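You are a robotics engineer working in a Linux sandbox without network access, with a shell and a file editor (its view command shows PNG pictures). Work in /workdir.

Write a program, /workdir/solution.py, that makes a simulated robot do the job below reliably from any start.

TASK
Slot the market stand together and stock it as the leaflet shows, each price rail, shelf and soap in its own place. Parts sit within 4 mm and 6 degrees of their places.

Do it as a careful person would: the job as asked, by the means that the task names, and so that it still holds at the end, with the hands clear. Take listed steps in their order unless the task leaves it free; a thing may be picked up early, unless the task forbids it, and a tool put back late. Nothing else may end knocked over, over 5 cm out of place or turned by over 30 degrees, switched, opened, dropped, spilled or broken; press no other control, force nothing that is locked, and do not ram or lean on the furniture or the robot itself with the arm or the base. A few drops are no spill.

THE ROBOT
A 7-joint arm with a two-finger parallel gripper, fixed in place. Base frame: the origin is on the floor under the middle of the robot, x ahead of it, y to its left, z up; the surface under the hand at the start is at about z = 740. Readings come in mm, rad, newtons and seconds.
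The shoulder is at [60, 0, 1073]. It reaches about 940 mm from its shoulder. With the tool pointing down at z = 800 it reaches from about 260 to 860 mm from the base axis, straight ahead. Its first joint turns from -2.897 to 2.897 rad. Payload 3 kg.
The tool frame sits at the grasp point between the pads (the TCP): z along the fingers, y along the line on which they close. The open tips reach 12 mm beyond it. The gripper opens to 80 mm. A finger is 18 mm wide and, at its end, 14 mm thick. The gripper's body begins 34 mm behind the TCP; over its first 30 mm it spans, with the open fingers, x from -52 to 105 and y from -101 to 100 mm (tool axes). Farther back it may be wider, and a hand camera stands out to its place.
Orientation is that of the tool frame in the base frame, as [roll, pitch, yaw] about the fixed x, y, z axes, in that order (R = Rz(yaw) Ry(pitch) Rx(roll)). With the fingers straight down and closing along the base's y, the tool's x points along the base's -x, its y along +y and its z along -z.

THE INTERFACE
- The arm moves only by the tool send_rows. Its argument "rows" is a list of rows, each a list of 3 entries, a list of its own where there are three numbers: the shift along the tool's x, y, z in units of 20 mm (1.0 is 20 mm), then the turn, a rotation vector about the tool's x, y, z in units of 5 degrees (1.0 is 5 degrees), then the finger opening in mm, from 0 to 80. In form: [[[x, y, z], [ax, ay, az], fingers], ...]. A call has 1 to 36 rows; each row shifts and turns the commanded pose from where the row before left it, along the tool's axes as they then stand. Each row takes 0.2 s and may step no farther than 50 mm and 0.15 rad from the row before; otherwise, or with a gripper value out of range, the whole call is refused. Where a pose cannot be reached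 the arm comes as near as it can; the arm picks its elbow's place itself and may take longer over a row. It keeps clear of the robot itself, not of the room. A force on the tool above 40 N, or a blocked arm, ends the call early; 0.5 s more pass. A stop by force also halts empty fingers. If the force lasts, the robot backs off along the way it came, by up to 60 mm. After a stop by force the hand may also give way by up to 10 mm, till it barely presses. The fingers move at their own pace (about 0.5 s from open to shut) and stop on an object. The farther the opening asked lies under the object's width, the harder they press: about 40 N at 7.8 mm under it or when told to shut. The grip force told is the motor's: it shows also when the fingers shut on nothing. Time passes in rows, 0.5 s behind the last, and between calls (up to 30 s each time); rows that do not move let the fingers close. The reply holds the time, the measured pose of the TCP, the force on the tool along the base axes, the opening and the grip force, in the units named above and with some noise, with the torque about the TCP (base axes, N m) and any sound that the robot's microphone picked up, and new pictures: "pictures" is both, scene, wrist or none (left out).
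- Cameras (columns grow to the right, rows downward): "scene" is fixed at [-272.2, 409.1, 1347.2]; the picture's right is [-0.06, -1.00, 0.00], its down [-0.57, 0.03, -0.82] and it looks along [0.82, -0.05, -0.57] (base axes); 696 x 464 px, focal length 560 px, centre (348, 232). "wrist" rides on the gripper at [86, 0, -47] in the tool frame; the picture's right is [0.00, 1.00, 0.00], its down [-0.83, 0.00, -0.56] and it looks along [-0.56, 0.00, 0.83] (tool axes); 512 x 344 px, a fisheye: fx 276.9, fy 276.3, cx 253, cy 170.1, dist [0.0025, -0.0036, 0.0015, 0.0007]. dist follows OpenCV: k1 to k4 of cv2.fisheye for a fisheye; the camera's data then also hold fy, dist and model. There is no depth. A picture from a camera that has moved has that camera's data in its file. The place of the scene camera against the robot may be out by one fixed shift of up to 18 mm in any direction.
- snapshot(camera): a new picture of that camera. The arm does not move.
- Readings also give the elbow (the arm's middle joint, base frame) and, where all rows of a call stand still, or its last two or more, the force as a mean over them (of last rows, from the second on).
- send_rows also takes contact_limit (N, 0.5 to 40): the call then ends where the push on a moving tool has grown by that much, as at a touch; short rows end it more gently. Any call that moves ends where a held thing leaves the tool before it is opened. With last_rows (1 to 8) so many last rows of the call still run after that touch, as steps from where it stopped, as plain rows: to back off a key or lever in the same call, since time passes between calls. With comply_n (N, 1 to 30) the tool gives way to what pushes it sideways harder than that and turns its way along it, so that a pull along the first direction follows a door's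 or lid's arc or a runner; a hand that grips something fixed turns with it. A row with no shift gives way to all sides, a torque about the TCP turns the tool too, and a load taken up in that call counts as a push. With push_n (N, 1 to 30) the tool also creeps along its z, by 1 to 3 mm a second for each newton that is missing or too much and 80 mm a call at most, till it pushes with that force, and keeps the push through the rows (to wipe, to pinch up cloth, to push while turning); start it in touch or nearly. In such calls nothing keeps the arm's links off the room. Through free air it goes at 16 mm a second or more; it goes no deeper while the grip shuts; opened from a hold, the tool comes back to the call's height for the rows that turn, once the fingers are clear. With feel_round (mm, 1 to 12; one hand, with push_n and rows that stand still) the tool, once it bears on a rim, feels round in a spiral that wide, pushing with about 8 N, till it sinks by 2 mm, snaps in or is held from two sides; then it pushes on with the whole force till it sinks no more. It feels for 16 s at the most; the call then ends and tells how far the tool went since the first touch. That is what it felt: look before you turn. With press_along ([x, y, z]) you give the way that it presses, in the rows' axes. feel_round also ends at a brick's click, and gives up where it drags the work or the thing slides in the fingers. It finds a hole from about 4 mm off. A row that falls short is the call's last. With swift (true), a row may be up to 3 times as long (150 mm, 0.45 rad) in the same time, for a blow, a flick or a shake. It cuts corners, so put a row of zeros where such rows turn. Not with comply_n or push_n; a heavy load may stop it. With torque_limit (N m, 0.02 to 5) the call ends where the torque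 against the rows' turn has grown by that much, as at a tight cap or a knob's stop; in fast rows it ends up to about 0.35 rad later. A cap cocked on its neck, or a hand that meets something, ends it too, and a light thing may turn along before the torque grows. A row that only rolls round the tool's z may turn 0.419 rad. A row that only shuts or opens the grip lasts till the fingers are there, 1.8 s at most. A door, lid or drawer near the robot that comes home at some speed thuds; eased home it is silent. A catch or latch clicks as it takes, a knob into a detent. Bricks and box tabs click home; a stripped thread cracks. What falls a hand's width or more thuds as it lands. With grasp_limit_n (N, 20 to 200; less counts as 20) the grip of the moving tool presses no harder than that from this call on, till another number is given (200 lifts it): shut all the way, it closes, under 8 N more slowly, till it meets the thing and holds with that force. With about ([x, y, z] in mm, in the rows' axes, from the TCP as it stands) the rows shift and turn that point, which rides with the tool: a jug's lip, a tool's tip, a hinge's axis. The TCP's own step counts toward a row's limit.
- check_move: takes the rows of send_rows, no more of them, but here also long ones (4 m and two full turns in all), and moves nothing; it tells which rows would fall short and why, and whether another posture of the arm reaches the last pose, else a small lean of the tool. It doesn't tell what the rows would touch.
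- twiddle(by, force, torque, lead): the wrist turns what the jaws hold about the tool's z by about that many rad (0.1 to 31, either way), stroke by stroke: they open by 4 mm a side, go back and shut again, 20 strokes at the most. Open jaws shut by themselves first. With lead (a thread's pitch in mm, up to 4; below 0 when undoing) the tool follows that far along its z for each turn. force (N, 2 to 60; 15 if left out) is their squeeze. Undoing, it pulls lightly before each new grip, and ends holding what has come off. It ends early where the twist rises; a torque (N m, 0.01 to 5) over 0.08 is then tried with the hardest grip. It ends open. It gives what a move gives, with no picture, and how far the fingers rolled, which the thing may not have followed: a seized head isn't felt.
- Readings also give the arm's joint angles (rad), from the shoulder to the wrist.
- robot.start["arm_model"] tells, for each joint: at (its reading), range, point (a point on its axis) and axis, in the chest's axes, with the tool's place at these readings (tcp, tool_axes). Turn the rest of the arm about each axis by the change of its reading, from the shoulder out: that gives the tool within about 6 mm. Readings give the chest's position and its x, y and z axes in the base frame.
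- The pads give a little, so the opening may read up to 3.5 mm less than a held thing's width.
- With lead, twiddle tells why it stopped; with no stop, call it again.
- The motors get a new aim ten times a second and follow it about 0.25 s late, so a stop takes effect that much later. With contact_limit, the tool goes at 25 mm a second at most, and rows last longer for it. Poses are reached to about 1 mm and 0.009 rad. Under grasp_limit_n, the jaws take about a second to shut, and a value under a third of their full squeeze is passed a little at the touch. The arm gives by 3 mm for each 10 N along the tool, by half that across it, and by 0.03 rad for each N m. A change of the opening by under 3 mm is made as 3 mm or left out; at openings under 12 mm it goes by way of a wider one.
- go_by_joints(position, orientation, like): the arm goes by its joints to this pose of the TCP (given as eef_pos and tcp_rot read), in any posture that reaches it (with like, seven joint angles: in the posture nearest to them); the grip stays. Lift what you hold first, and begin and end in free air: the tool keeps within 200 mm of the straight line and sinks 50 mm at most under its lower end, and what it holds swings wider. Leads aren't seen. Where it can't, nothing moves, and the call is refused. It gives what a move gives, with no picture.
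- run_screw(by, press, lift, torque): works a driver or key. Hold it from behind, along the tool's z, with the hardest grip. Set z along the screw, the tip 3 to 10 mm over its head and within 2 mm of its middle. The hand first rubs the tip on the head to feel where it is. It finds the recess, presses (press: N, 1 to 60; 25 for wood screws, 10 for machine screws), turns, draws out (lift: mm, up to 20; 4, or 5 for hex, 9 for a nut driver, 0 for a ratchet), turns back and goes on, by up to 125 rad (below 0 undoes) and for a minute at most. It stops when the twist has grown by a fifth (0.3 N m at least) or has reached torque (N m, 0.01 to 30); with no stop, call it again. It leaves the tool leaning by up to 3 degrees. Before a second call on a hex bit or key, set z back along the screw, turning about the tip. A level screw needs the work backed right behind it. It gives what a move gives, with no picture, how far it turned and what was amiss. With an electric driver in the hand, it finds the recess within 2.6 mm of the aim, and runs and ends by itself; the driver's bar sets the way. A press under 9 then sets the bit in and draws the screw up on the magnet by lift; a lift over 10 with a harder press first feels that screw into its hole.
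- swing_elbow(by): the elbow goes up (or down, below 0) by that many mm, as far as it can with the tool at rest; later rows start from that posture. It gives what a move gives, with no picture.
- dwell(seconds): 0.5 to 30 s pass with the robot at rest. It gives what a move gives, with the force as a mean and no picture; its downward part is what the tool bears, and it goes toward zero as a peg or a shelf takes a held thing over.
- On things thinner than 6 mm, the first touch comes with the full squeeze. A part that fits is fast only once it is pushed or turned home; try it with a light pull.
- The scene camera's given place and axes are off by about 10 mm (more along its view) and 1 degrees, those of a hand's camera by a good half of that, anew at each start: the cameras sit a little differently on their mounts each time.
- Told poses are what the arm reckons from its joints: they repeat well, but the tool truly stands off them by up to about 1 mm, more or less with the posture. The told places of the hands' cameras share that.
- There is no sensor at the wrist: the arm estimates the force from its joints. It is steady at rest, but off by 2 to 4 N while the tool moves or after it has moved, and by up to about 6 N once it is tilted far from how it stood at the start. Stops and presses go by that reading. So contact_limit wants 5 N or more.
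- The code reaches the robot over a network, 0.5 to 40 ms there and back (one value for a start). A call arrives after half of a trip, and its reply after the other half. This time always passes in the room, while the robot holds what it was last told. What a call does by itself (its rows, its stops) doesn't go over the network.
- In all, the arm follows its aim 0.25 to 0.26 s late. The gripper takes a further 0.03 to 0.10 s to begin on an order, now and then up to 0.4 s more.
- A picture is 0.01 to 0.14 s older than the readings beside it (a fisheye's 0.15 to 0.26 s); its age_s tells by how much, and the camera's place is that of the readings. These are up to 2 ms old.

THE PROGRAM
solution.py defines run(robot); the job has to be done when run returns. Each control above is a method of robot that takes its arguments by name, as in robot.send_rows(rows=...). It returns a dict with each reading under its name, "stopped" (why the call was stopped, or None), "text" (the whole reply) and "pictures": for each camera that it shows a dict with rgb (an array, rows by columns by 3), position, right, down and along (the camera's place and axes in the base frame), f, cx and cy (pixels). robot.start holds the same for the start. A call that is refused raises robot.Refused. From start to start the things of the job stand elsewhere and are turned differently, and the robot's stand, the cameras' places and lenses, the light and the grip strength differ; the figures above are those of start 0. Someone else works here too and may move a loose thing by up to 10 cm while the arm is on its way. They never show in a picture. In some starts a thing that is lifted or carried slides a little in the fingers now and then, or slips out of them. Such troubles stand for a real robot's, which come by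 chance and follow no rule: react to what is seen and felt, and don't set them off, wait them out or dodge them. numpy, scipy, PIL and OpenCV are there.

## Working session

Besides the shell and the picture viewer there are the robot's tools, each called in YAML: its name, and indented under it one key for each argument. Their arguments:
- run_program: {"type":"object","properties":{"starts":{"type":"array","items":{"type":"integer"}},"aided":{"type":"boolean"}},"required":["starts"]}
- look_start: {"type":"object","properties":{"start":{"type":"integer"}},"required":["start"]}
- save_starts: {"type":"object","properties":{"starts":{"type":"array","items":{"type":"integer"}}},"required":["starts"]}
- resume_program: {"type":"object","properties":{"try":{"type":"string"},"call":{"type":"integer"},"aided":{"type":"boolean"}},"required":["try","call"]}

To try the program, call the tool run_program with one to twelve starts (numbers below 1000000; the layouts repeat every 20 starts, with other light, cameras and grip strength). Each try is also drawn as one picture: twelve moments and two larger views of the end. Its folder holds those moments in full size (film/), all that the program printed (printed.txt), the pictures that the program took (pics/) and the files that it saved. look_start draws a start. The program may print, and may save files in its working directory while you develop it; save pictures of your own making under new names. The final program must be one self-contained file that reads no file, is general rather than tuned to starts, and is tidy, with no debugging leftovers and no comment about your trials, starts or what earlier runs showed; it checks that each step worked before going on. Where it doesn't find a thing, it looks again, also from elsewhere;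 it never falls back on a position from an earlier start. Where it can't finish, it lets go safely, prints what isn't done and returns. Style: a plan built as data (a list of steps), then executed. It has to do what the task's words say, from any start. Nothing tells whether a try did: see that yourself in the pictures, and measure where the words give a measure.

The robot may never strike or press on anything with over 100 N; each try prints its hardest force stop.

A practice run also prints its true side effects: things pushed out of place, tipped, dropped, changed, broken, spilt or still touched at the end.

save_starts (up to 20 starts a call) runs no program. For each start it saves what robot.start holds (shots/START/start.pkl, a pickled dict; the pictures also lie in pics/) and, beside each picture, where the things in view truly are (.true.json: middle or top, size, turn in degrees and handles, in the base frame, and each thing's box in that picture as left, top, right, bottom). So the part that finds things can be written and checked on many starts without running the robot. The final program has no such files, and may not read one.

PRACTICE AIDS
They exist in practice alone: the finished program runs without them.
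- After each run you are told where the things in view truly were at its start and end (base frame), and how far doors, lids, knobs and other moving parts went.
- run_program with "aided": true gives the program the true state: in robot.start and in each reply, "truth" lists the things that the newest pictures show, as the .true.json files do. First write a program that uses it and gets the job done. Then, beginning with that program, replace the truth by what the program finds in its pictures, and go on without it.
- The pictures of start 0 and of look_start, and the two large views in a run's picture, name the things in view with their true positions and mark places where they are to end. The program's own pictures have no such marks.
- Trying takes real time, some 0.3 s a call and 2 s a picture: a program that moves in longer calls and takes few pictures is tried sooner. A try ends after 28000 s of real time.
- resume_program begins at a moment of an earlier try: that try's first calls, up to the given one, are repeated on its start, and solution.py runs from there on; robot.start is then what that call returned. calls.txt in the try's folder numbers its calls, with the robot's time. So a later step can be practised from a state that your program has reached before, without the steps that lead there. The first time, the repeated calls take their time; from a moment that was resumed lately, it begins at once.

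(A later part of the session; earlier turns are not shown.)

```bash
cd /workdir; ls runs | tail -n 15; wc -l src/*.py
```

```text
033_start130
033_start131
033_start132
033_start133
033_start134
039_start1010
039_start1025
039_start1032
039_start1037
039_start1068
039_start1077
039_start1088
039_start1090
039_start1096
039_start131
   120 src/a_geometry.py
   357 src/b_shapes.py
   284 src/c_camera.py
   262 src/d_search.py
   175 src/e_arm.py
   294 src/f_bench.py
   220 src/g_grips.py
   314 src/h_hand.py
   311 src/i_job.py
  2337 total
```

```bash
cd /workdir; cat src/g_grips.py
```

```text
# ---------------------------------------------------------------- the plan and the grips

# How far above its seat a part is clear of it.
ENTRY = {"panel": 15.0, "rail": 34.0, "sign": 36.0, "shelf": 8.0, "candle": 4.0, "soap": 4.0, "tin": 4.0}
LOOSE = (*GOODS, "sign")              # what can stand on the bare table
MOST_LEAN = 69.5                      # of the hand, in degrees from straight down
SHALLOW = 6.0                         # the cost of a shallow grip
IN_POCKET = POCKET_FLOOR + FINGER_TIP + 1.2


@dataclass(eq=False)
class Step:
    kind: str
    place: str
    seat: np.ndarray                  # in the base's frame
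    guides: tuple                     # the parts that form the seat
    thing: Thing = None               # the part that has been put there

    def part_on(self, base):
        """Its part as it will sit on a base at that pose."""
        return Thing(self.kind, SHAPES[self.kind], base @ self.seat, self.seat)


def make_plan(wares, soaps):
    """The leaflet's steps, for the wares from the lowest tier up and the soaps from left to right."""
    tiers = {ware: (name, pose(0, y, GROOVE_FLOOR + z))
             for ware, name, y, z in zip(wares, ("lowest", "middle", "top"), RISERS, TREADS)}
    plan = [Step("panel", f"{side} groove", pose(x, 0, GROOVE_FLOOR), ("base",))
            for side, x in (("left", -GROOVE_X), ("right", GROOVE_X))]
    plan += [Step(f"{ware} rail", f"{name} slots", tier @ pose(0, SLOT_AT, -RAIL_HEIGHT), ("panel",))
             for ware, (name, tier) in tiers.items()]
    plan += [Step(f"{ware} shelf", f"{name} tabs", tier @ pose(0, TAB_AT), ("panel", f"{ware} rail"))
             for ware, (name, tier) in tiers.items()]
    plan += [Step("sign", "posts", pose(0, POST_SLOT_Y, GROOVE_FLOOR + POST_SLOT_FLOOR - SIGN_NOTCH), ("panel",))]
    goods = {"candle": ["candle"] * 2, "soap": [f"{colour} soap" for colour in soaps], "tin": ["tin"] * 3}
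    for ware, kinds in goods.items():
        name, tier = tiers[ware]
        plan += [Step(kind, f"pocket {i + 1} of the {name} shelf", tier @ pose(x, TAB_AT, POCKET_FLOOR),
                      (f"{ware} shelf",)) for i, (kind, x) in enumerate(zip(kinds, POCKETS[ware]))]
    return plan


@dataclass(eq=False)
class Grip:
    T: np.ndarray                     # the tool's pose in the part's frame
    width: float
    opening: float                    # before the grip and after it
    cost: float = 0.0
    least: float = 2.5                # the room that the hand needs


@cache
def usual_grips(kind):
    """Grips from above on a part that is the right way up; the deeper ones hold it better if it slides."""
    family, (width, _, height) = kind.split()[-1], SHAPES[kind].high - SHAPES[kind].low
    if family == "panel":
        grips = [Grip(hand_pose((0, y + TAB_AT, z - 3), 90, lean), 6, 26, (131 - z) / 20 + lean / 20)
                 for y, z in zip(RISERS, TREADS) for lean in (20, 28, 35, 42)]
    elif family == "rail":
        grips = [Grip(hand_pose((x, 0, z), heading), 6, opening, cost)
                 for x, heading in ((-37, 0), (37, 180)) for z, opening, cost in ((24, 14, 0), (29, 18, SHALLOW))]
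    elif family == "sign":
        grips = [Grip(hand_pose((side * x, 0, z - depth), 90 + 90 * side, lean), 6, 18, lean / 10 + cost)
                 for side in (-1, 1) for x, z, lean in ((37, 71, 0), (44, 72, 20), (50, 72, 35))
                 for depth, cost in ((14, 0), (0, SHALLOW))]
    elif kind == "candle shelf":
        grips = [Grip(hand_pose((x, 0, FINGER_TIP + 2), heading), 50, 62) for x, heading in ((-37, 0), (37, 180))]
    elif family == "shelf":
        y, wall, opening = (-20.9, 8.3, 20) if kind == "tin shelf" else (-18.0, 14.1, 22)
        return [Grip(hand_pose((0, y, IN_POCKET), heading), wall, opening) for heading in (0, 180)]
    else:
        heights = [(20.5, 0)] if family == "tin" else [(height - 16, 0), (height - 6, SHALLOW)]
        grips = [Grip(hand_pose((0, 0, z), 90, lean), width, width + 8, abs(lean - 15) / 10 + cost)
                 for lean in (0, 8, 15, 22) for z, cost in heights]
        if family == "soap":
            grips += [Grip(hand_pose((0, 0, z), 0, lean), 20, 30, 2 + cost) for lean in (0, 15) for z, cost in heights]
    part = [Thing(kind, SHAPES[kind], np.eye(4))]
    return [grip for grip in grips if clearance(hand_shape(max(26, round(grip.width) + 20)), grip.T, part) > 6]


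# Where else a part can be pinched: the point, the axis along which the fingers close, the width and the opening.
PINCHES = {
    "panel": [((0, 78, 158), 1, 24, 44), *(((0, y, z), 0, 6, 26) for y, z in ((-13, 85), (39, 125), (78, 165)))],
    "rail": [*(((x, 0, 17), 2, 34, 48) for x in (0, 50, 85, 102)),
             *(((x, 0, 27), 1, 6, 20) for x in (0, 50, 80, 100))],
    "sign": [((80, 0, 37), 2, 74.5, 80), *(((x, 0, z), 1, 6, 20) for x, z in ((0, 72), (60, 68), (100, 58)))],
    "shelf": [*(((x, 0, 4.5), 1, 50, 64) for x in (0, 45, 85, 102)), *(((x, 14, 4.5), 2, 8, 30) for x in (30, 85))],
    "soap": [*(((0, 0, z), axis, width, width + 10) for z in (18, 32) for axis, width in ((0, 40), (1, 20))),
             ((0, 0, 23), 2, 46, 56)],
    "candle": [*(((0, 0, z), 1, 40, 50) for z in (18, 32)), ((0, 10, 21.75), 2, 43.5, 54)],
    "tin": [*(((0, 0, z), 1, 36, 46) for z in (12, 20)), ((0, 10, 11), 2, 22, 32)],
}


@cache
def all_grips(kind):
    """Also the pinches, from each side on which the part may lie and at any lean."""
    shape, grips = SHAPES[kind], list(usual_grips(kind))
    part = [Thing(kind, shape, np.eye(4))]
    for (point, axis, width, opening), side in itertools.product(PINCHES[kind.split()[-1]], QUARTER_TURNS):
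        for lean in (-52.5, -45, -30, -15, 0, 15, 22.5, 30, 45) if side[axis, 1] else ():
            tips = apply(hand_pose((0, 0, 0), 0, lean), [(-9, 0, FINGER_TIP), (9, 0, FINGER_TIP)])
            frame = shifted(side, point)
            above_table = max(0.0, shape.lowest(inv(frame)) + 0.8 - tips[:, 2].min())
            for lift, cost in [(above_table, 11), (2.0, 8)] if above_table > 6 else [(above_table, 8)]:
                T = frame @ hand_pose((0, 0, lift), 0, lean)
                if shape.round or all(clearance(hand_shape(wide), T, part) > least
                                      for wide, least in ((opening, -1), (100, 8))):
                    lever = np.linalg.norm(point - shape.middle)
                    grips.append(Grip(T, width, opening, cost + abs(lean) / 15 + lever / 20, -0.5))
    if kind == "candle shelf":
        grips += [Grip(hand_pose((x, -22.7, IN_POCKET), heading), 4.5, 14, 12) for x, heading in ((-42, 0), (42, 180))]
    return grips


@cache
def turns_of(kind):
    """The turns about its own upright that leave a part looking the same."""
    step = 15 if SHAPES[kind].round else 360 if kind == "panel" else 180
    return [pose(yaw=turn) for turn in range(0, 360, step)]


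def hand_cost(bench, tool, grip, spare, *but):
    """How awkward it is to have a grip with the tool at that pose; infinite if it can't be had."""
    if lean_of(tool) > MOST_LEAN:
        return np.inf
    reach = min(reach_margin(near) for near in (tool, raised(tool, 35), backed(tool, 32)))
    failures = sum(gap(tool, bad) < 12 and turn_between(tool, bad) < 10 for bad in bench.shunned)
    if reach < 0 or failures > 2:
        return np.inf
    cost = 15 / (reach + 4) + 20 * max(0.0, tool[2, 2] + 0.7) + 6 * failures
    for near in (*(raised(tool, by) for by in (0, 6, 20, 40)), backed(tool, 20), raised(backed(tool, 20), 25)):
        room = bench.arm_room(near, grip.opening, *but, floor=-3.0)
        if room < grip.least + spare:
            return np.inf
        cost += 7 / (max(room, 0) + 1)
    cost += 8 * (clearance(LINE_OF_SIGHT, tool, bench.besides(*but)) < 0)
    return cost if bench.arm_room(tool, grip.width, *but, floor=-3.0) > -1 else np.inf


def tipped(shape, T, grip, angle):
    """The pose T tipped onto one of its lower edges, so that the hand leans less."""
    ahead, points = unit((T @ grip.T)[:3, 2] * [1, 1, 0]), apply(T, shape.skin)
    turn = twist(np.r_[0, 0, 0, np.radians(angle) * np.cross(UP, ahead)])
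    turned = turned_about(points[(points @ (ahead - UP)).argmax()], turn) @ T
    return raised(turned, shape.lowest(T) - shape.lowest(turned))


class Place:
    """A pose that a thing has or may be given, and what each grip costs there.

    With `tip`, the thing may also be let go that many degrees short of the pose, to settle into it.
    """

    def __init__(self, bench, thing, T, *ignored, spare=0.0, tip=0.0):
        self.T, self.shape, self.tip = T, thing.shape, tip
        self.poses = [T @ turn for turn in turns_of(thing.kind)]
        self.cost = lambda grip, T: hand_cost(bench, T @ grip.T, grip, spare, thing, *ignored)
        self.way, self.way_down = cache(self.best_way), cache(self.best_way_down)

    def best_way(self, grip):
        """The least cost, and the one of the thing's like poses that has it."""
        return min(((self.cost(grip, T), T) for T in self.poses), key=lambda way: way[0])

    def best_way_down(self, grip):
        """The same for letting go."""
        leaning = [T for T in self.poses if self.tip and 0 < lean_of(T @ grip.T) - self.tip < MOST_LEAN]
        poses = [tipped(self.shape, T, grip, self.tip) for T in leaning]
        return min([self.way(grip), *((self.cost(grip, T) + self.tip / 4, T) for T in poses)], key=lambda way: way[0])

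    def allows(self, grips):
        return any(self.cost(grip, T) < np.inf for grip in grips for T in self.poses)


@dataclass
class Move:
    cost: float
    grip: Grip
    start: np.ndarray                 # the part's poses: when gripped, when let go and when it has settled
    end: np.ndarray
    rest: np.ndarray


def link(start, end, grips):
    """The best move from one place to another; None if there is none."""
    ways = [(grip, start.way(grip), end.way_down(grip)) for grip in grips if start.way(grip)[0] < np.inf]
    moves = [Move(grip.cost + up[0] + down[0], grip, up[1], down[1], end.T) for grip, up, down in ways]
    return min((move for move in moves if move.cost < np.inf), key=lambda move: move.cost, default=None)


def route(start, spots, grips, leads_on):
    """The first of the fewest moves, from spot to spot, that end on one which leads on; None if there are none."""
    reached = [(start, None)]
    for _ in range(3):
        sources, reached, left = reached, [], []
        for spot in spots:
            first = next((first or move for source, first in sources
                          for move in [link(source, spot, grips)] if move), None)
            if first is None:
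                left.append(spot)
            elif leads_on(spot.T):
                return first
            elif sum(turn_between(other.T, spot.T) < 15 for other, _ in reached) < 2:
                reached.append((spot, first))
        spots = left
    return None


def reachable(kind, T, margin):
    return any(min(reach_margin(T @ grip.T), reach_margin(raised(T @ grip.T, 35))) > margin
               for grip in usual_grips(kind))


def hook_poses(tip):
    """Tool poses that lean toward the robot, with the fingers' lowest edge at the origin of `tip`."""
    poses = [hand_pose((0, 0, 0), heading, lean) for heading, lean in ((-90, -20), (-90, -30), (-90, -40), (90, 15))]
    return [tip @ shifted(T, -min(apply(T, [(-9, 0, FINGER_TIP), (9, 0, FINGER_TIP)]), key=lambda p: p[2]))
            for T in poses]
```

```bash
cd /workdir; cat src/h_hand.py
```

```text
# ---------------------------------------------------------------- measuring, taking and putting

NUDGES = (0, 0, 4, -4)
SEATED = spread_of(1, 1, 1, 0.7, 0.7, 0.7)


def in_place(thing, T):
    """Whether the pose T is, with some margin, as good as the thing's own."""
    off = untwist(inv(thing.T) @ T) * [1, 1, 1, 1, 1, not thing.shape.round]
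    return np.linalg.norm(off[:3]) < 3.2 and np.linalg.norm(off[3:]) < np.radians(4.5)


def shows(thing, fit):
    """Whether a fit can be trusted to show a thing; of an upturned tin's bare metal, fewer edges show."""
    upturned = thing.kind == "tin" and not right_way_up(fit.T)
    return fit.good and (fit.share > 0.64 or upturned and fit.count > 120)


class Handler(Bench):
    """Takes parts and puts them down, by eye and by feel."""

    def stand(self):
        return [thing for thing in self.besides() if thing.seat is not None]

    def loose(self, families=LOOSE):
        return [thing for thing in self.besides() if thing.family in families and thing.seat is None]

    def fit_stand(self, views, parts, sigma, span=np.zeros(6), T=None):
        shape = joined([(part.shape, part.seat) for part in parts])
        T = self.base.T if T is None else T
        others = [Thing(t.kind, t.shape, t.T if t.seat is None else T @ t.seat) for t in self.besides(*parts)]
        if self.held:
            others += [Thing("held", self.held.shape, view.tool @ self.hold) for view in views]
        return fit_widely(views, shape, T, sigma, span, others)

    def move_stand(self, T):
        for part in self.stand():
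            part.T = T @ part.seat

    def measure_stand(self, views):
        """Note where the stand is now; False if it has been moved."""
        known = self.base.T
        fit = self.fit_stand(views, self.stand(), RESTING * [0.6, 0.6, 1, 1, 1, 0.3])
        if fit.share < 0.75 or not fit.good:
            fit = self.find_stand()
        self.move_stand(upright(fit.T, self.table))
        return gap(known, fit.T) < 8 and turn_between(known, fit.T) < 3

    def find_stand(self):
        """Look for the stand from farther off."""
        shape = joined([(part.shape, part.seat) for part in self.stand()])
        known, near, views = self.base.T, self.base.T[:2, 3], []
        for turns in ((-30, 30), (0, 70)):
            views += [self.look_at(self.base.middle, turn, 65, 400) for turn in turns]
            found = search(views, shape, pose(z=self.table), near - 135, near + 135, self.on_table, 3)
            best = best_of(self.fit_stand(views, self.stand(), RESTING, ASTRAY, turned_like(T, known))
                           for T in (known, *(T for _, T in found)))
            if best.good and best.share > 0.68:
                return best
        raise Trouble("the stand can't be made out")

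    def measure(self, thing, views, span=ASTRAY):
        """Note where a thing at rest is now; False if the views don't show it there."""
        fit = fit_widely(views, thing.shape, thing.T, RESTING if thing.level else LEANING, span, self.besides(thing))
        if shows(thing, fit):
            thing.T = fit.T
            return True
        return False

    def measure_hold(self, view):
        """Note how the held part sits between the fingers, where it may have slid or swung."""
        sigma = spread_of(1.5, 1.0, 1.5, 1.0 if self.held.family == "shelf" else 0.2, 1.5, 0.2)
        views, down = [view.from_tool(), self.scene().from_tool()], unit(-view.tool[2, :3] * [1, 0, 1])
        others = [Thing("hand", hand_shape(round(view.opening)), np.eye(4))]
        others += [Thing(part.kind, part.shape, inv(view.tool) @ part.T) for part in self.stand()]

        def fit_from(start):
            fit = fit_widely(views, self.held.shape, start, sigma, spread_of(12, 2, 12, 0, 10, 0), others, np.eye(4))
            far = gap(fit.T, self.hold) > 4 or turn_between(fit.T, self.hold) > 5       # that needs more proof
            if (fit.T @ self.grasp.T)[:3, 3] @ down < -5:                               # nothing slides upward
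                return Fit(self.hold, 0.0, 0, -np.inf)
            return replace(fit, count=fit.count - 20 * far, merit=fit.merit - 8 * far)

        fit = fit_from(self.hold)
        if fit.share < 0.75 or fit.count < 45:
            starts = [shifted(self.hold, slide * down) for slide in (8, 16, 24)]
            starts += [pose(pitch=swing) @ self.hold for swing in range(-90, 91, 18) if swing and not fit.good]
            fit = best_of([fit, *map(fit_from, starts)])
        if fit.good:
            self.hold = fit.T

    def fit_freely(self, thing, views, near, far, starts=()):
        """The best fit of a thing that may lie anyhow, most likely within `far` of a point; else a guess or None."""
        shape, others = thing.shape, self.besides(thing)
        sigma, solid = spread_of(5, 5, 5, *[300 / shape.radius] * 3), [t for t in others if t.family != "rack"]
        firm = [t for t in solid if t.family not in GOODS]
        faded = [unexplained(view, others, self.floor_in(view)) for view in views]

        def borne_out(T):
            blot = pose(*apply(T, shape.middle)[:2], shape.lowest(T))
            looks = [(shape, T), (SHAPES["blot"], blot)] if thing.kind == "tin" else [(shape, T)]
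            return any(support(faded, look, at[None]) > 0.3 for look, at in looks)

        def possible(fit):
            return (fit.count and clearance(shape, fit.T, firm) > -6 and overlap(shape, fit.T, solid) < 0.2
                    and shape.lowest(fit.T) > self.table - 6 and self.room(shape, fit.T, thing) < 15
                    and (fit.share > 0.85 and fit.count > 300 or borne_out(fit.T)))

        def best_three(fits):
            return sorted(fits, key=lambda fit: -fit.merit)[:3]

        starts = [*starts, *self.guesses(thing, faded, near - far, near + far)]
        fits = [fit_edges(views, shape, T, sigma, others) for start in starts for T in flips(shape, start)]
        fits += [fit_edges(views, shape, fit.T @ pose(slide), sigma, others)
                 for fit in best_three(fits) if shape.high[0] > 100 for slide in (-80, -60, -40, -20, 20, 40, 60, 80)]
        fits = [fit_widely(views, shape, right_end_up(views, shape, fit.T), sigma, 2 * sigma, others)
                for fit in best_three(filter(possible, fits))]
        fits = [fit for fit in fits if fit.good and possible(fit)]
        return best_of(fits) if fits else Fit(starts[0], 0.0, 0, -np.inf) if starts else None

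    def guesses(self, thing, faded, *box):
        """Poses that a lost thing may have: lying anyhow, or level within a box."""
        shape, rests = thing.shape, [(thing.shape, self.rest(thing.kind))]
        found = search_freely(faded, shape, self.table, self.on_table)
        if thing.family == "shelf":
            rests = [(side, side.laid(pose(roll=roll), self.table + z))
                     for side, roll in ((shape, 0), (shape.under, 180)) for z in (0, 14, 26, 42, 64, 100)]
        if thing.kind == "tin":
            blots = search(faded, SHAPES["blot"], pose(z=self.table), *box, lambda at: self.on_table(at, 5), 3)
            turns = [np.eye(4), *(pose(yaw=yaw, roll=90) for yaw in range(0, 180, 20))]
            found += [T @ shape.laid(turn, 0) for score, T in blots if score > 0.4 for turn in turns]
        return found + [T for side, rest in rests for _, T in search(faded, side, rest, *box, self.on_table, 3)]

    def find_again(self, thing):
        """Look for a thing that may lie anyhow, round where it was last known and then all over the table."""
        self.straighten_arm()
        bearing, last = bearing_of(self.base.middle), np.r_[thing.middle[:2], self.table + 20]
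        aside, lower = ((0, 0), (20, 12), (-20, 12), (0, -10))[thing.missed % 4]
        nearby = (self.look_at(last, turn + aside, 65 - lower, 400) for turn in (-50, 0, 50))
        all_over = (self.look_down(radius, bearing + turn + aside / 3)
                    for turn in (35, 5, -25) for radius in (400, 720))
        for looks, near, far in ((nearby, last, 200), (all_over, self.base.middle, 600)):
            fit = self.fit_freely(thing, list(looks), near[:2], far)
            if fit:
                thing.T = fit.T
                views = [self.look_at(thing.middle, turn - aside, 58 - lower, 170 + thing.shape.radius)
                         for turn in (65, 0, -65)]
                fit = self.fit_freely(thing, views, thing.T[:2, 3], 60, [thing.T])
                if shows(thing, fit) and fit.count > 70:
                    return self.note_pose(thing, views, fit)
        thing.T, thing.level = pose(*last[:2]), False     # on the floor, for all that is known
        thing.missed += 1
        raise Trouble(f"the {thing.kind} is nowhere to be seen")

    def note_pose(self, thing, views, fit):
        """Note a thing's pose: squarely at rest if the views bear that out, else as fitted; and its neighbours'."""
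        heights = {0.0, 20.0, REST_HEIGHT.get(thing.family, 0.0) * right_way_up(fit.T)}
        square = best_of(fit_edges(views, thing.shape, squared(thing.shape, fit.T, self.table + height), RESTING,
                                   self.besides(thing)) for height in heights)
        thing.level = bool(square.merit > fit.merit - 0.15 * abs(fit.merit) - 5)
        thing.T, self.close_views = square.T if thing.level else fit.T, {thing: views}
        for other in self.loose(ENTRY):
            if other is not thing and clearance(other.shape, other.T, [thing]) < 20:
                self.measure(other, views)

    def take(self, thing, move):
        """Look at a thing from just before it, grip it and lift it."""
        grip, thing.T, self.aim = move.grip, move.start, move.start @ move.grip.T
        self.straighten_arm()
        views, self.close_views = self.close_views.get(thing, []), {}
        if not views and not thing.level:
            views = [self.look_at(thing.middle, turn, 55, 250) for turn in (-40, 40)]
        for span, places in ((ASTRAY, ((85, 0), (32, 50), (32, 25))), (0 * ASTRAY, ((32, 0), (20, 25)))):
            hovers = [nearest_reached(raised(backed(thing.T @ grip.T, back), up)) for back, up in places]
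            self.travel(max(hovers, key=lambda tool: min(self.hand_room(tool), 6)))
            if span.any():
                self.arm.grip(grip.opening)
            views.append(self.picture())
            if not self.measure(thing, views, span):
                self.find_again(thing)
                raise Trouble(f"the {thing.kind} isn't where it was")
        seen = thing.T @ grip.T
        goal = raised(seen, max(0.0, self.table + 0.5 - hand_shape(round(grip.opening)).lowest(seen)))
        if self.arm_room(goal, grip.opening, thing, floor=-3.0) < grip.least - 2:
            raise Trouble(f"the {thing.kind} has been moved")
        self.arm.line(backed(goal, 22))
        if not self.arm.feel(goal, 3.0) and gap(self.arm.tool, goal) > 2.5:
            raise Trouble(f"the fingers met something on their way to the {thing.kind}")
        self.arm.settle(goal)
        if not -5 < self.arm.grip(0, 25 if thing.family in GOODS else 200) - grip.width < 4:
            self.arm.grip(grip.opening)
            self.arm.back_off(20)
            raise Trouble(f"the fingers missed the {thing.kind}")
        if thing.level and self.in_slot(thing.shape, thing.T):
            self.slots.append(upright(thing.T, self.table + RACK_FLOOR) @ pose(yaw=90 * (thing.kind == "panel")))
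        slide = (inv(seen) @ self.arm.tool)[:3, 3] * [1, 0, 1]
        self.held, self.hold, self.grasp = thing, inv(grip.T @ pose(*slide)), grip
        self.arm.least_opening = grip.width / 2
        if not (self.arm.rise(30, 6.0) if thing.level and right_way_up(thing.T) else self.draw_out()):
            raise Trouble(f"the {thing.kind} didn't come up")

    def draw_out(self):
        """Lift a fallen part gently, first on a slant if it would catch under something; False if it is stuck."""
        def path(slant):
            return [*(shifted(self.arm.tool, slant * share) for share in (0.3, 0.65, 1)),
                    *(nearest_reached(shifted(self.arm.tool, slant + up * UP)) for up in (12, 24, 40, 60))]

        def room(slant):
            return sum(min(0.0, 1 + clearance(self.held.shape, tool @ self.hold, self.stand()))
                       + min(0.0, 2 + self.arm_room(tool, self.grasp.width, floor=-3.0)) for tool in path(slant))

        slants = [apply(pose(yaw=yaw), (out, 0, up)) for out in (0, 12, 30, 55) for up in (20, 6)
                  for yaw in range(0, 360, 30 if out else 360)]
        slant = max(slants, key=lambda slant: room(slant) - np.linalg.norm(slant[:2]) / 20)
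        return all(self.arm.feel(tool, 5.0, 15.0) for tool in (path(slant)[2], path(slant)[4]))

    def in_slot(self, shape, T):
        return abs(shape.lowest(T) - self.table - RACK_FLOOR) < 2

    def lower(self, goal, entry):
        """Feel the held part down to the pose `goal`, from `entry` above it; True once it is there."""
        tool = goal @ inv(self.hold)
        if self.arm.settle(raised(tool, entry + 2)):
            self.arm.feel(raised(tool, -4), 1.5)
            if self.arm.tool[2, 3] - tool[2, 3] > 1.8:
                self.arm.feel_round()
            if self.arm.tool[2, 3] - tool[2, 3] < max(2.8, min(entry / 3, 6.0)):
                return True
        self.arm.rise(max(8.0, tool[2, 3] + entry + 8 - self.arm.tool[2, 3]), 6.0)
        return False

    def hover(self, goal, height):
        """Bring the held part that high over the pose `goal`, and measure its hold there."""
        self.aim = goal @ inv(self.hold)
        if reach_margin(self.aim) < -12 or self.arm_room(self.aim, self.grasp.width, floor=-3.0) < -2:
            raise Trouble(f"the {self.held.kind} has shifted in the fingers")
        tool = nearest_reached(raised(self.aim, height))
        if gap(self.arm.tool, tool) > 60 or turn_between(self.arm.tool, tool) > 30:
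            self.travel(tool)
        elif not self.arm.feel(tool, 5.0, 12.0):
            self.arm.rise(10)
        view = self.picture()
        self.measure_hold(view)
        return view

    def let_go(self):
        self.arm.rise(0.7)
        thing, self.held = self.held, None
        thing.T = self.arm.tool @ self.hold
        self.arm.grip(self.grasp.opening)
        self.arm.back_off(20)
        self.arm.rise(25)

    def insert(self, step, seat):
        """Bring the held part over its seat, measure both, and feel it home."""
        entry = ENTRY[self.held.family]
        guides = [part for part in self.stand() if part.kind in step.guides]
        for height, nudge in [(50, None), *((8, nudge) for nudge in NUDGES)]:
            view = self.hover(self.base.T @ seat, entry + height)
            if not self.measure_stand([view]):
                raise Trouble("the stand has been moved")
            if nudge is not None:
                fit = self.fit_stand([view], guides, spread_of(1, 1, 0.3, 0.1, 0.1, 0.3))
                if self.lower((fit.T if fit.good else self.base.T) @ pose(nudge) @ seat, entry):
                    return self.let_go()
        raise Trouble(f"the {step.kind} doesn't go in")

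    def set_down(self, spot):
        """Stand the held part on something level, or in a slot."""
        thing, slotted = self.held, self.in_slot(self.held.shape, spot)
        entry, across = 18.0 if slotted else 4.0, np.eye(3)[np.argmin(thing.shape.high - thing.shape.low)]
        self.hover(spot, entry + 45)
        for nudge in NUDGES:
            self.hover(spot, entry + 8)
            if self.lower(spot @ pose(*nudge * across), entry):
                self.let_go()
                thing.T = squared(thing.shape, thing.T, thing.shape.lowest(spot))
                thing.level = bool(right_way_up(spot) or not slotted)
                return
        raise Trouble(f"the {thing.kind} can't be set down there")

    def sits(self, thing, views):
        """Whether a part shows in its seat, in these views or further ones; if not, note where it shows."""
        for turn in (None, -45, 50):
            if turn is not None:
                views = [*views[-2:], self.look_at(thing.middle, turn, 50, 230)]
            fit = fit_edges(views, thing.shape, thing.T, SEATED, self.besides(thing), (3, 2, 2, 2))
            if fit.good and fit.share > 0.7 and in_place(thing, fit.T):
                return True
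        fit = fit_widely(views, thing.shape, thing.T, 4 * SEATED, 8 * SEATED, self.besides(thing))
        if fit.good and in_place(thing, fit.T):
            return True
        thing.T, thing.seat, thing.level = fit.T, None, False
        if not fit.good or fit.share < 0.7:
            with suppress(Trouble):
                self.find_again(thing)
        return False

    def drag(self, thing, tip, opening, distance):
        """Hook the fingers in at `tip`, a pose on the thing, and draw it that far toward the robot."""
        pull = -distance * tip[:3, 1]
        grip = Grip(np.eye(4), 0, opening, least=-1.0)
        cost, goal = min(((hand_cost(self, T, grip, 0), T) for T in hook_poses(tip)), key=lambda way: way[0])
        if cost == np.inf:
            raise Trouble(f"the {thing.kind} is out of reach")
        self.arm.grip(opening)
        self.travel(raised(goal, 25))
        self.arm.settle(raised(goal, 18))
        if not self.arm.feel(goal, 1.0, 6.0):
            self.arm.rise(1.2)
        self.arm.feel(shifted(self.arm.tool, pull), 3.0, 25.0)
        self.arm.line(shifted(self.arm.tool, 3 * tip[:3, 1] + 35 * UP), 8.0)
```

```bash
cd /workdir; cat src/i_job.py
```

```text
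# ---------------------------------------------------------------- doing the job


# The ways in which a part can rest on the bare table, besides the right way up.
LYING = {"panel": (pose(pitch=90), pose(pitch=-90)), "shelf": (pose(roll=180),),
         "soap": (pose(roll=90), pose(pitch=90))}
SEAT_SPARE = -1.3                     # at a seat, whose surroundings are well known, the hand needs less room


def tip_for(thing, T):
    """How many degrees short of the pose T a fallen part may be let go, to settle or topple by itself."""
    if right_way_up(thing.T):
        return 0.0
    return 70.0 * right_way_up(T) if thing.family == "shelf" else 15.0 * (thing.family in GOODS)


class Builder(Handler):
    """Carries out the plan, and makes way where a part can't go to its seat as things stand."""

    def __init__(self, robot):
        super().__init__(robot)
        self.plan = []

    def to_do(self):
        return [step for step in self.plan if step.thing is None]

    def in_its_turn(self, thing):
        """The bench as it will be when a thing's step has come, and the place of the thing's seat then."""
        earlier = list(itertools.takewhile(lambda step: step.kind != thing.kind, self.to_do()))
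        bench, gone = copy.copy(self), {step.kind for step in earlier}
        bench.things = [other for other in self.things if other.seat is not None or other.kind not in gone]
        bench.things += [step.part_on(self.base.T) for step in earlier]
        seat = self.base.T @ self.to_do()[len(earlier)].seat
        return bench, Place(bench, thing, seat, *bench.loose(ENTRY), spare=SEAT_SPARE)

    def needed_space(self, thing):
        """The stand's parts that are still to come, and the hand where it will take and put them."""
        space = []
        for step in self.to_do():
            part = step.part_on(self.base.T)
            if part.family not in LOOSE:
                alike = [t for t in (part, *self.loose(ENTRY)) if t.kind == step.kind and t is not thing]
                space += [part, *(Thing("hand", hand_shape(30), other.T @ turn @ grip.T) for other in alike
                                  for grip in usual_grips(step.kind) for turn in turns_of(step.kind))]
        return space

    def table_spots(self, thing, rest, others):
        """Poses on the bare table for a thing that lies like `rest`, the near and roomy ones first."""
        shape, turn = thing.shape, 360 if thing.shape.round and right_way_up(rest) else 20
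        points = np.vstack([apply(other.T, other.shape.skin) for other in others])
        foot = apply(rest, lattice(shape.low, shape.high, 25))
        taken = cKDTree(points[points[:, 2] < foot[:, 2].max() + 10, :2])
        spots = np.array([(*point, yaw) for point in lattice(SHOULDER[:2] - 900, SHOULDER[:2] + 900, 15)
                          if self.on_table(point, 25) for yaw in range(0, 360, turn)])
        feet = apply_each(turned_to(np.eye(4), spots), np.unique(foot * [1, 1, 0], axis=0))[..., :2]
        room = taken.query(feet, distance_upper_bound=50)[0].min(1).clip(max=50) * self.on_table(feet, 15).all(1)
        awkward = (abs(np.linalg.norm(spots[:, :2] - SHOULDER[:2], axis=1) - 560) - 130).clip(min=0)
        cost = 0.5 * np.linalg.norm(spots[:, :2] - thing.middle[:2], axis=1) - 8 * room + 3 * awkward
        cost += 200 * ~self.on_table(spots[:, :2], 70)
        if not right_way_up(rest):
            cost -= 2 * cKDTree(points[points[:, 2] > self.table + 15, :2]).query(spots[:, :2])[0].clip(max=110)
        spots, chosen = spots[room > 14][np.argsort(cost[room > 14])], []
        while len(spots) and len(chosen) < 60:
            chosen.append(turned_to(rest, spots[:1])[0])
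            near = np.linalg.norm(spots[:, :2] - spots[0, :2], axis=1) < 50
            spots = spots[~near | (abs(wrap(spots[:, 2] - spots[0, 2])) > 30)]
        return chosen

    def free_spots(self, thing, avoid=()):
        """Poses in which a thing can be left: on a rack, in a slot or on the table."""
        shape, others, spots = thing.shape, [*self.besides(thing), *avoid], []
        if thing.family == "sign":
            spots += [self.panel_rack.T @ pose(0, y, 20, 90) for y in (0, -30, 30, -55, 55)]
        if thing.family == "shelf":
            racks = [rack for rack in self.things if rack.kind == "rack" and rack is not self.panel_rack]
            inner_first = sorted(racks, key=lambda rack: -sum(gap(rack.T, other.T) < 40 for other in racks))
            spots += [rack.T @ shape.laid(pose(roll=roll), rack.shape.high[2] + 1)
                      for roll in (0, 180) for rack in inner_first]
        if thing.family == "panel":
            spots += [slot @ pose(yaw=turn) for slot in self.slots for turn in (90, -90)]
        if thing.family in ("rail", "sign"):
            spots += [slot for slot in self.slots if gap(slot, self.panel_rack.T) > 60]
            spots += [slot @ pose(x) @ shape.laid(pose(pitch=turn), 0)
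                      for slot in self.slots for x in (0, -50, 50) for turn in (90, -90)]
        spots = [T for T in spots if clearance(shape, T, [other for other in others if other.family != "rack"]) > 14]
        for turn in (*[np.eye(4)] * (thing.family != "panel"), *LYING.get(thing.family, [pose(roll=90)])):
            spots += self.table_spots(thing, shape.laid(turn, self.table), others)
        return spots

    def shift(self, thing, grips, keep_clear=()):
        """Move a thing toward a spot from which it can go to its seat in its turn; False if there is no way."""
        start, (later, seat) = Place(self, thing, thing.T), self.in_its_turn(thing)
        if not start.allows(grips):
            return False
        for avoid in ([*keep_clear, *self.needed_space(thing)], keep_clear):
            spots = [Place(self, thing, T, spare=1.5, tip=tip_for(thing, T)) for T in self.free_spots(thing, avoid)]
            move = route(start, spots, grips,
                         lambda T: link(Place(later, thing, T, spare=2.0), seat, usual_grips(thing.kind)))
            if move:
                self.take(thing, move)
                self.set_down(move.end)
                if move.end[2, :3] @ move.rest[2, :3] < 0.8:
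                    thing.T = move.rest
                    self.find_again(thing)
                return True
        return False

    def set_aside(self, thing, keep_clear=()):
        return any(self.shift(thing, grips(thing.kind), keep_clear) for grips in (usual_grips, all_grips))

    def look_at_far_goods(self):
        """Measure more closely the goods that the survey saw only from afar."""
        for thing in self.loose(GOODS):
            if not reachable(thing.kind, toward_robot(thing.T, 1), 20):
                with suppress(Trouble):
                    self.find_again(thing)

    def fetch_stranded(self):
        """Fetch one of the goods that the stand would cut off; False if none needs it or can be had yet."""
        for thing in self.loose(GOODS):
            later = self.in_its_turn(thing)[0]
            if not Place(later, thing, thing.T, *later.loose(GOODS), spare=2.0).allows(usual_grips(thing.kind)):
                if self.set_aside(thing):
                    return True
        return False

    def clear_way(self, thing, goal, grips):
        """Set aside a thing that keeps the hand from another or from its seat; False if none can be."""
        for families in (LOOSE, ENTRY):
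            loose = [other for other in self.loose(families) if other is not thing]
            start, end = Place(self, thing, thing.T, *loose), Place(self, thing, goal, *loose, spare=SEAT_SPARE)
            move = link(start, end, grips) or link(start, start, grips)
            if move:
                tools = [backed(T @ move.grip.T, by) for T in (move.start, move.end) for by in (0, 20)]
                arm = [Thing("hand", hand_shape(round(move.grip.opening)), tool) for tool in tools]
                arm += [Thing("arm", shape, T) for tool in tools for shape, T in arm_links(tool)]
                room = {other: clearance(other.shape, other.T, arm) for other in loose}
                return any(self.set_aside(other, arm) for other in sorted(room, key=room.get) if room[other] < 6)
        return False

    def draw_shelf_nearer(self, shelf):
        """Slide a shelf along its bars until the hand can reach down on it."""
        if not self.measure(shelf, [self.look_at(shelf.middle)]):
            self.find_again(shelf)
        T, others = toward_robot(shelf.T), [thing for thing in self.besides(shelf) if thing.family != "rack"]
        distance = 5
        while (not reachable(shelf.kind, T @ pose(y=-distance), 14)
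               and clearance(shelf.shape, T @ pose(y=-distance - 5), others) > 5 and distance < 110):
            distance += 5
        pocket = min(POCKETS[shelf.kind.split()[0]], key=abs)
        self.drag(shelf, T @ pose(pocket, -3, POCKET_FLOOR + 1.1), 0, distance + 6)
        shelf.T = T @ pose(y=-distance)

    def place_base(self):
        """Choose the stand's front, and draw the base nearer if a seat is out of reach."""
        def pull_needed(T):
            along = toward_robot(T)[:3, 1]
            return next((d for d in range(0, 70, 5) if all(
                reachable(step.kind, shifted(T, -d * along) @ step.seat, 10) for step in self.plan)), 70)

        def cost(T):
            aside = abs(wrap(yaw_of(T) + 90 - bearing_of(T[:3, 3])))
            parts = [step.part_on(T) for step in self.plan]
            blocked = sum(not Place(self, part, part.T, *self.loose(), spare=SEAT_SPARE).allows(usual_grips(part.kind))
                          for part in parts)
            return aside / 5 + pull_needed(T) + 5 * blocked + 500 * (aside > 115)

        self.move_stand(min((self.base.T @ pose(yaw=turn) for turn in (0, 180)), key=cost))
        distance = pull_needed(self.base.T)
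        if distance:
            T = toward_robot(self.base.T)
            after = Thing("base", self.base.shape, shifted(self.base.T, -distance * T[:3, 1]))
            for thing in self.loose():
                if clearance(thing.shape, thing.T, [after]) < 8:
                    self.set_aside(thing, [after])
            self.measure_stand([self.look_at(self.base.middle)])
            T = toward_robot(self.base.T)
            depth = apply(inv(T) @ self.base.T, self.base.shape.skin)[:, 1].max()
            self.drag(self.base, T @ pose(0, depth + 13, 9), 80, distance + 7)
            self.move_stand(shifted(self.base.T, -distance * T[:3, 1]))
            self.measure_stand([self.look_at(self.base.middle)])

    def note_seated(self, step, thing, seat):
        step.thing, thing.seat, thing.T = thing, seat, self.base.T @ seat

    def put_in(self, step, thing, move):
        seat = inv(self.base.T) @ move.end
        self.take(thing, move)
        self.insert(step, seat)
        self.note_seated(step, thing, seat)
        self.check([step], [self.look_at(thing.middle, 25, 55, 260)])

    def attempt(self, step):
        """Put a step's part in its seat, or do the next thing that this needs."""
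        if step.kind in self.missing:
            self.find_kit([])
        if len(self.stand()) == 1:
            self.place_base()
        if step.kind.split()[-1] not in GOODS and self.fetch_stranded():
            return
        part = step.part_on(self.base.T)
        in_seat = [thing for thing in self.loose(ENTRY) if clearance(part.shape, part.T, [thing]) < 1]
        if any(self.set_aside(thing, [part]) for thing in in_seat if thing.kind != step.kind):
            return
        things = [thing for thing in in_seat or self.loose(ENTRY) if thing.kind == step.kind]
        for thing, turn in itertools.product(things, turns_of(step.kind)):
            if in_place(thing, part.T @ turn):            # it has fallen into its seat
                return self.note_seated(step, thing, step.seat @ turn)
        seats = {thing: Place(self, thing, part.T, spare=SEAT_SPARE) for thing in things}
        for grips in (usual_grips(step.kind), all_grips(step.kind)):
            moves = {thing: link(Place(self, thing, thing.T), seats[thing], grips) for thing in things}
            for thing in sorted(filter(moves.get, things), key=lambda thing: moves[thing].cost):
                return self.put_in(step, thing, moves[thing])
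            for thing in things:
                flat = thing.family == "shelf" and thing.level and right_way_up(thing.T)
                if flat and not reachable(thing.kind, toward_robot(thing.T), 4):
                    return self.draw_shelf_nearer(thing)
                seat_free = seats[thing].allows(usual_grips(step.kind))
                if seat_free and self.shift(thing, grips) or self.clear_way(thing, part.T, grips):
                    return
        for thing in things:
            self.find_again(thing)
        raise Trouble(f"the {step.kind} can't be reached" if things else f"no {step.kind} is to be seen")

    def check(self, steps, views):
        """Take back the steps whose parts the views don't show in their seats."""
        self.measure_stand(views)
        for step in steps:
            if not self.sits(step.thing, views):
                print(f"The {step.kind} doesn't sit right.")
                step.thing = None

    def check_all(self):
        """Look the finished stand over; its rails are now covered, and held down, by the shelves."""
        views = [self.look_at(self.base.middle + 90 * UP, turn, 55, 330) for turn in (-25, 25)]
        self.check([step for step in self.plan if step.thing.family != "rail"], views)

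    def put_back(self):
        """Leave the held part where it came from, or else wherever its hold allows."""
        thing, grip = self.held, Grip(inv(self.hold), self.grasp.width, self.grasp.opening, least=0.5)
        for T in [thing.T] * thing.level + self.free_spots(thing):
            cost, spot = Place(self, thing, T).way(grip)
            if cost < np.inf:
                return self.set_down(spot)
        self.lay_down()
        self.find_again(thing)

    def lay_down(self):
        """Lower the held part until it meets something, and let go."""
        height = self.held.shape.lowest(self.arm.tool @ self.hold) - self.table
        self.arm.feel(raised(self.arm.tool, -height - 5), 4.0, 6.0)
        self.let_go()

    def recover(self):
        """Get the hand free after trouble, and see where its part has gone."""
        thing = self.held
        if thing and self.arm.empty:
            self.held, thing.T = None, self.arm.tool @ self.hold
            self.arm.grip(self.grasp.opening)
            self.arm.rise(40)
            return self.find_again(thing)
        if self.aim is not None:
            self.shunned.append(self.aim)
        self.arm.rise(20, 6.0)
        if thing:
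            self.put_back()

    def carry_out(self):
        """Do the first step that isn't done, until all are and a last look confirms it."""
        troubled, tries = False, {step: 0 for step in self.plan}
        while troubled or self.to_do():
            step = next(iter(self.to_do()), self.plan[-1])
            tries[step] += 1
            if tries[step] > 20:
                raise Trouble(f"the {step.kind} can't be put in place")
            try:
                if troubled:
                    self.recover()
                else:
                    self.attempt(step)
                troubled, self.aim = False, None
                if not self.to_do():
                    self.check_all()
            except Trouble as trouble:
                print(f"{step.kind}: {trouble}")
                troubled = True

    def withdraw(self):
        """Set down what is still held, and take the hand clear."""
        if self.held and not self.arm.empty:
            self.lay_down()
        self.held, self.arm.least_opening = None, -np.inf
        self.arm.rise(60)
        self.travel(from_polar(450, to_polar(self.arm.tool)[1], TABLE + 380, 0, 0, 0))


def run(robot):
    builder = Builder(robot)
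    try:
        builder.plan = make_plan(*builder.read_leaflet(builder.survey()))
        builder.look_at_far_goods()
        builder.carry_out()
    except Exception as trouble:
        print(f"Giving up: {trouble}")
    with suppress(Trouble):
        builder.withdraw()
    undone = [f"{step.kind} ({step.place})" for step in builder.to_do()]
    if builder.plan and not undone:
        print("The stand is built and stocked.")
    else:
        print("Not done:", ", ".join(undone) or "the whole stand")
```

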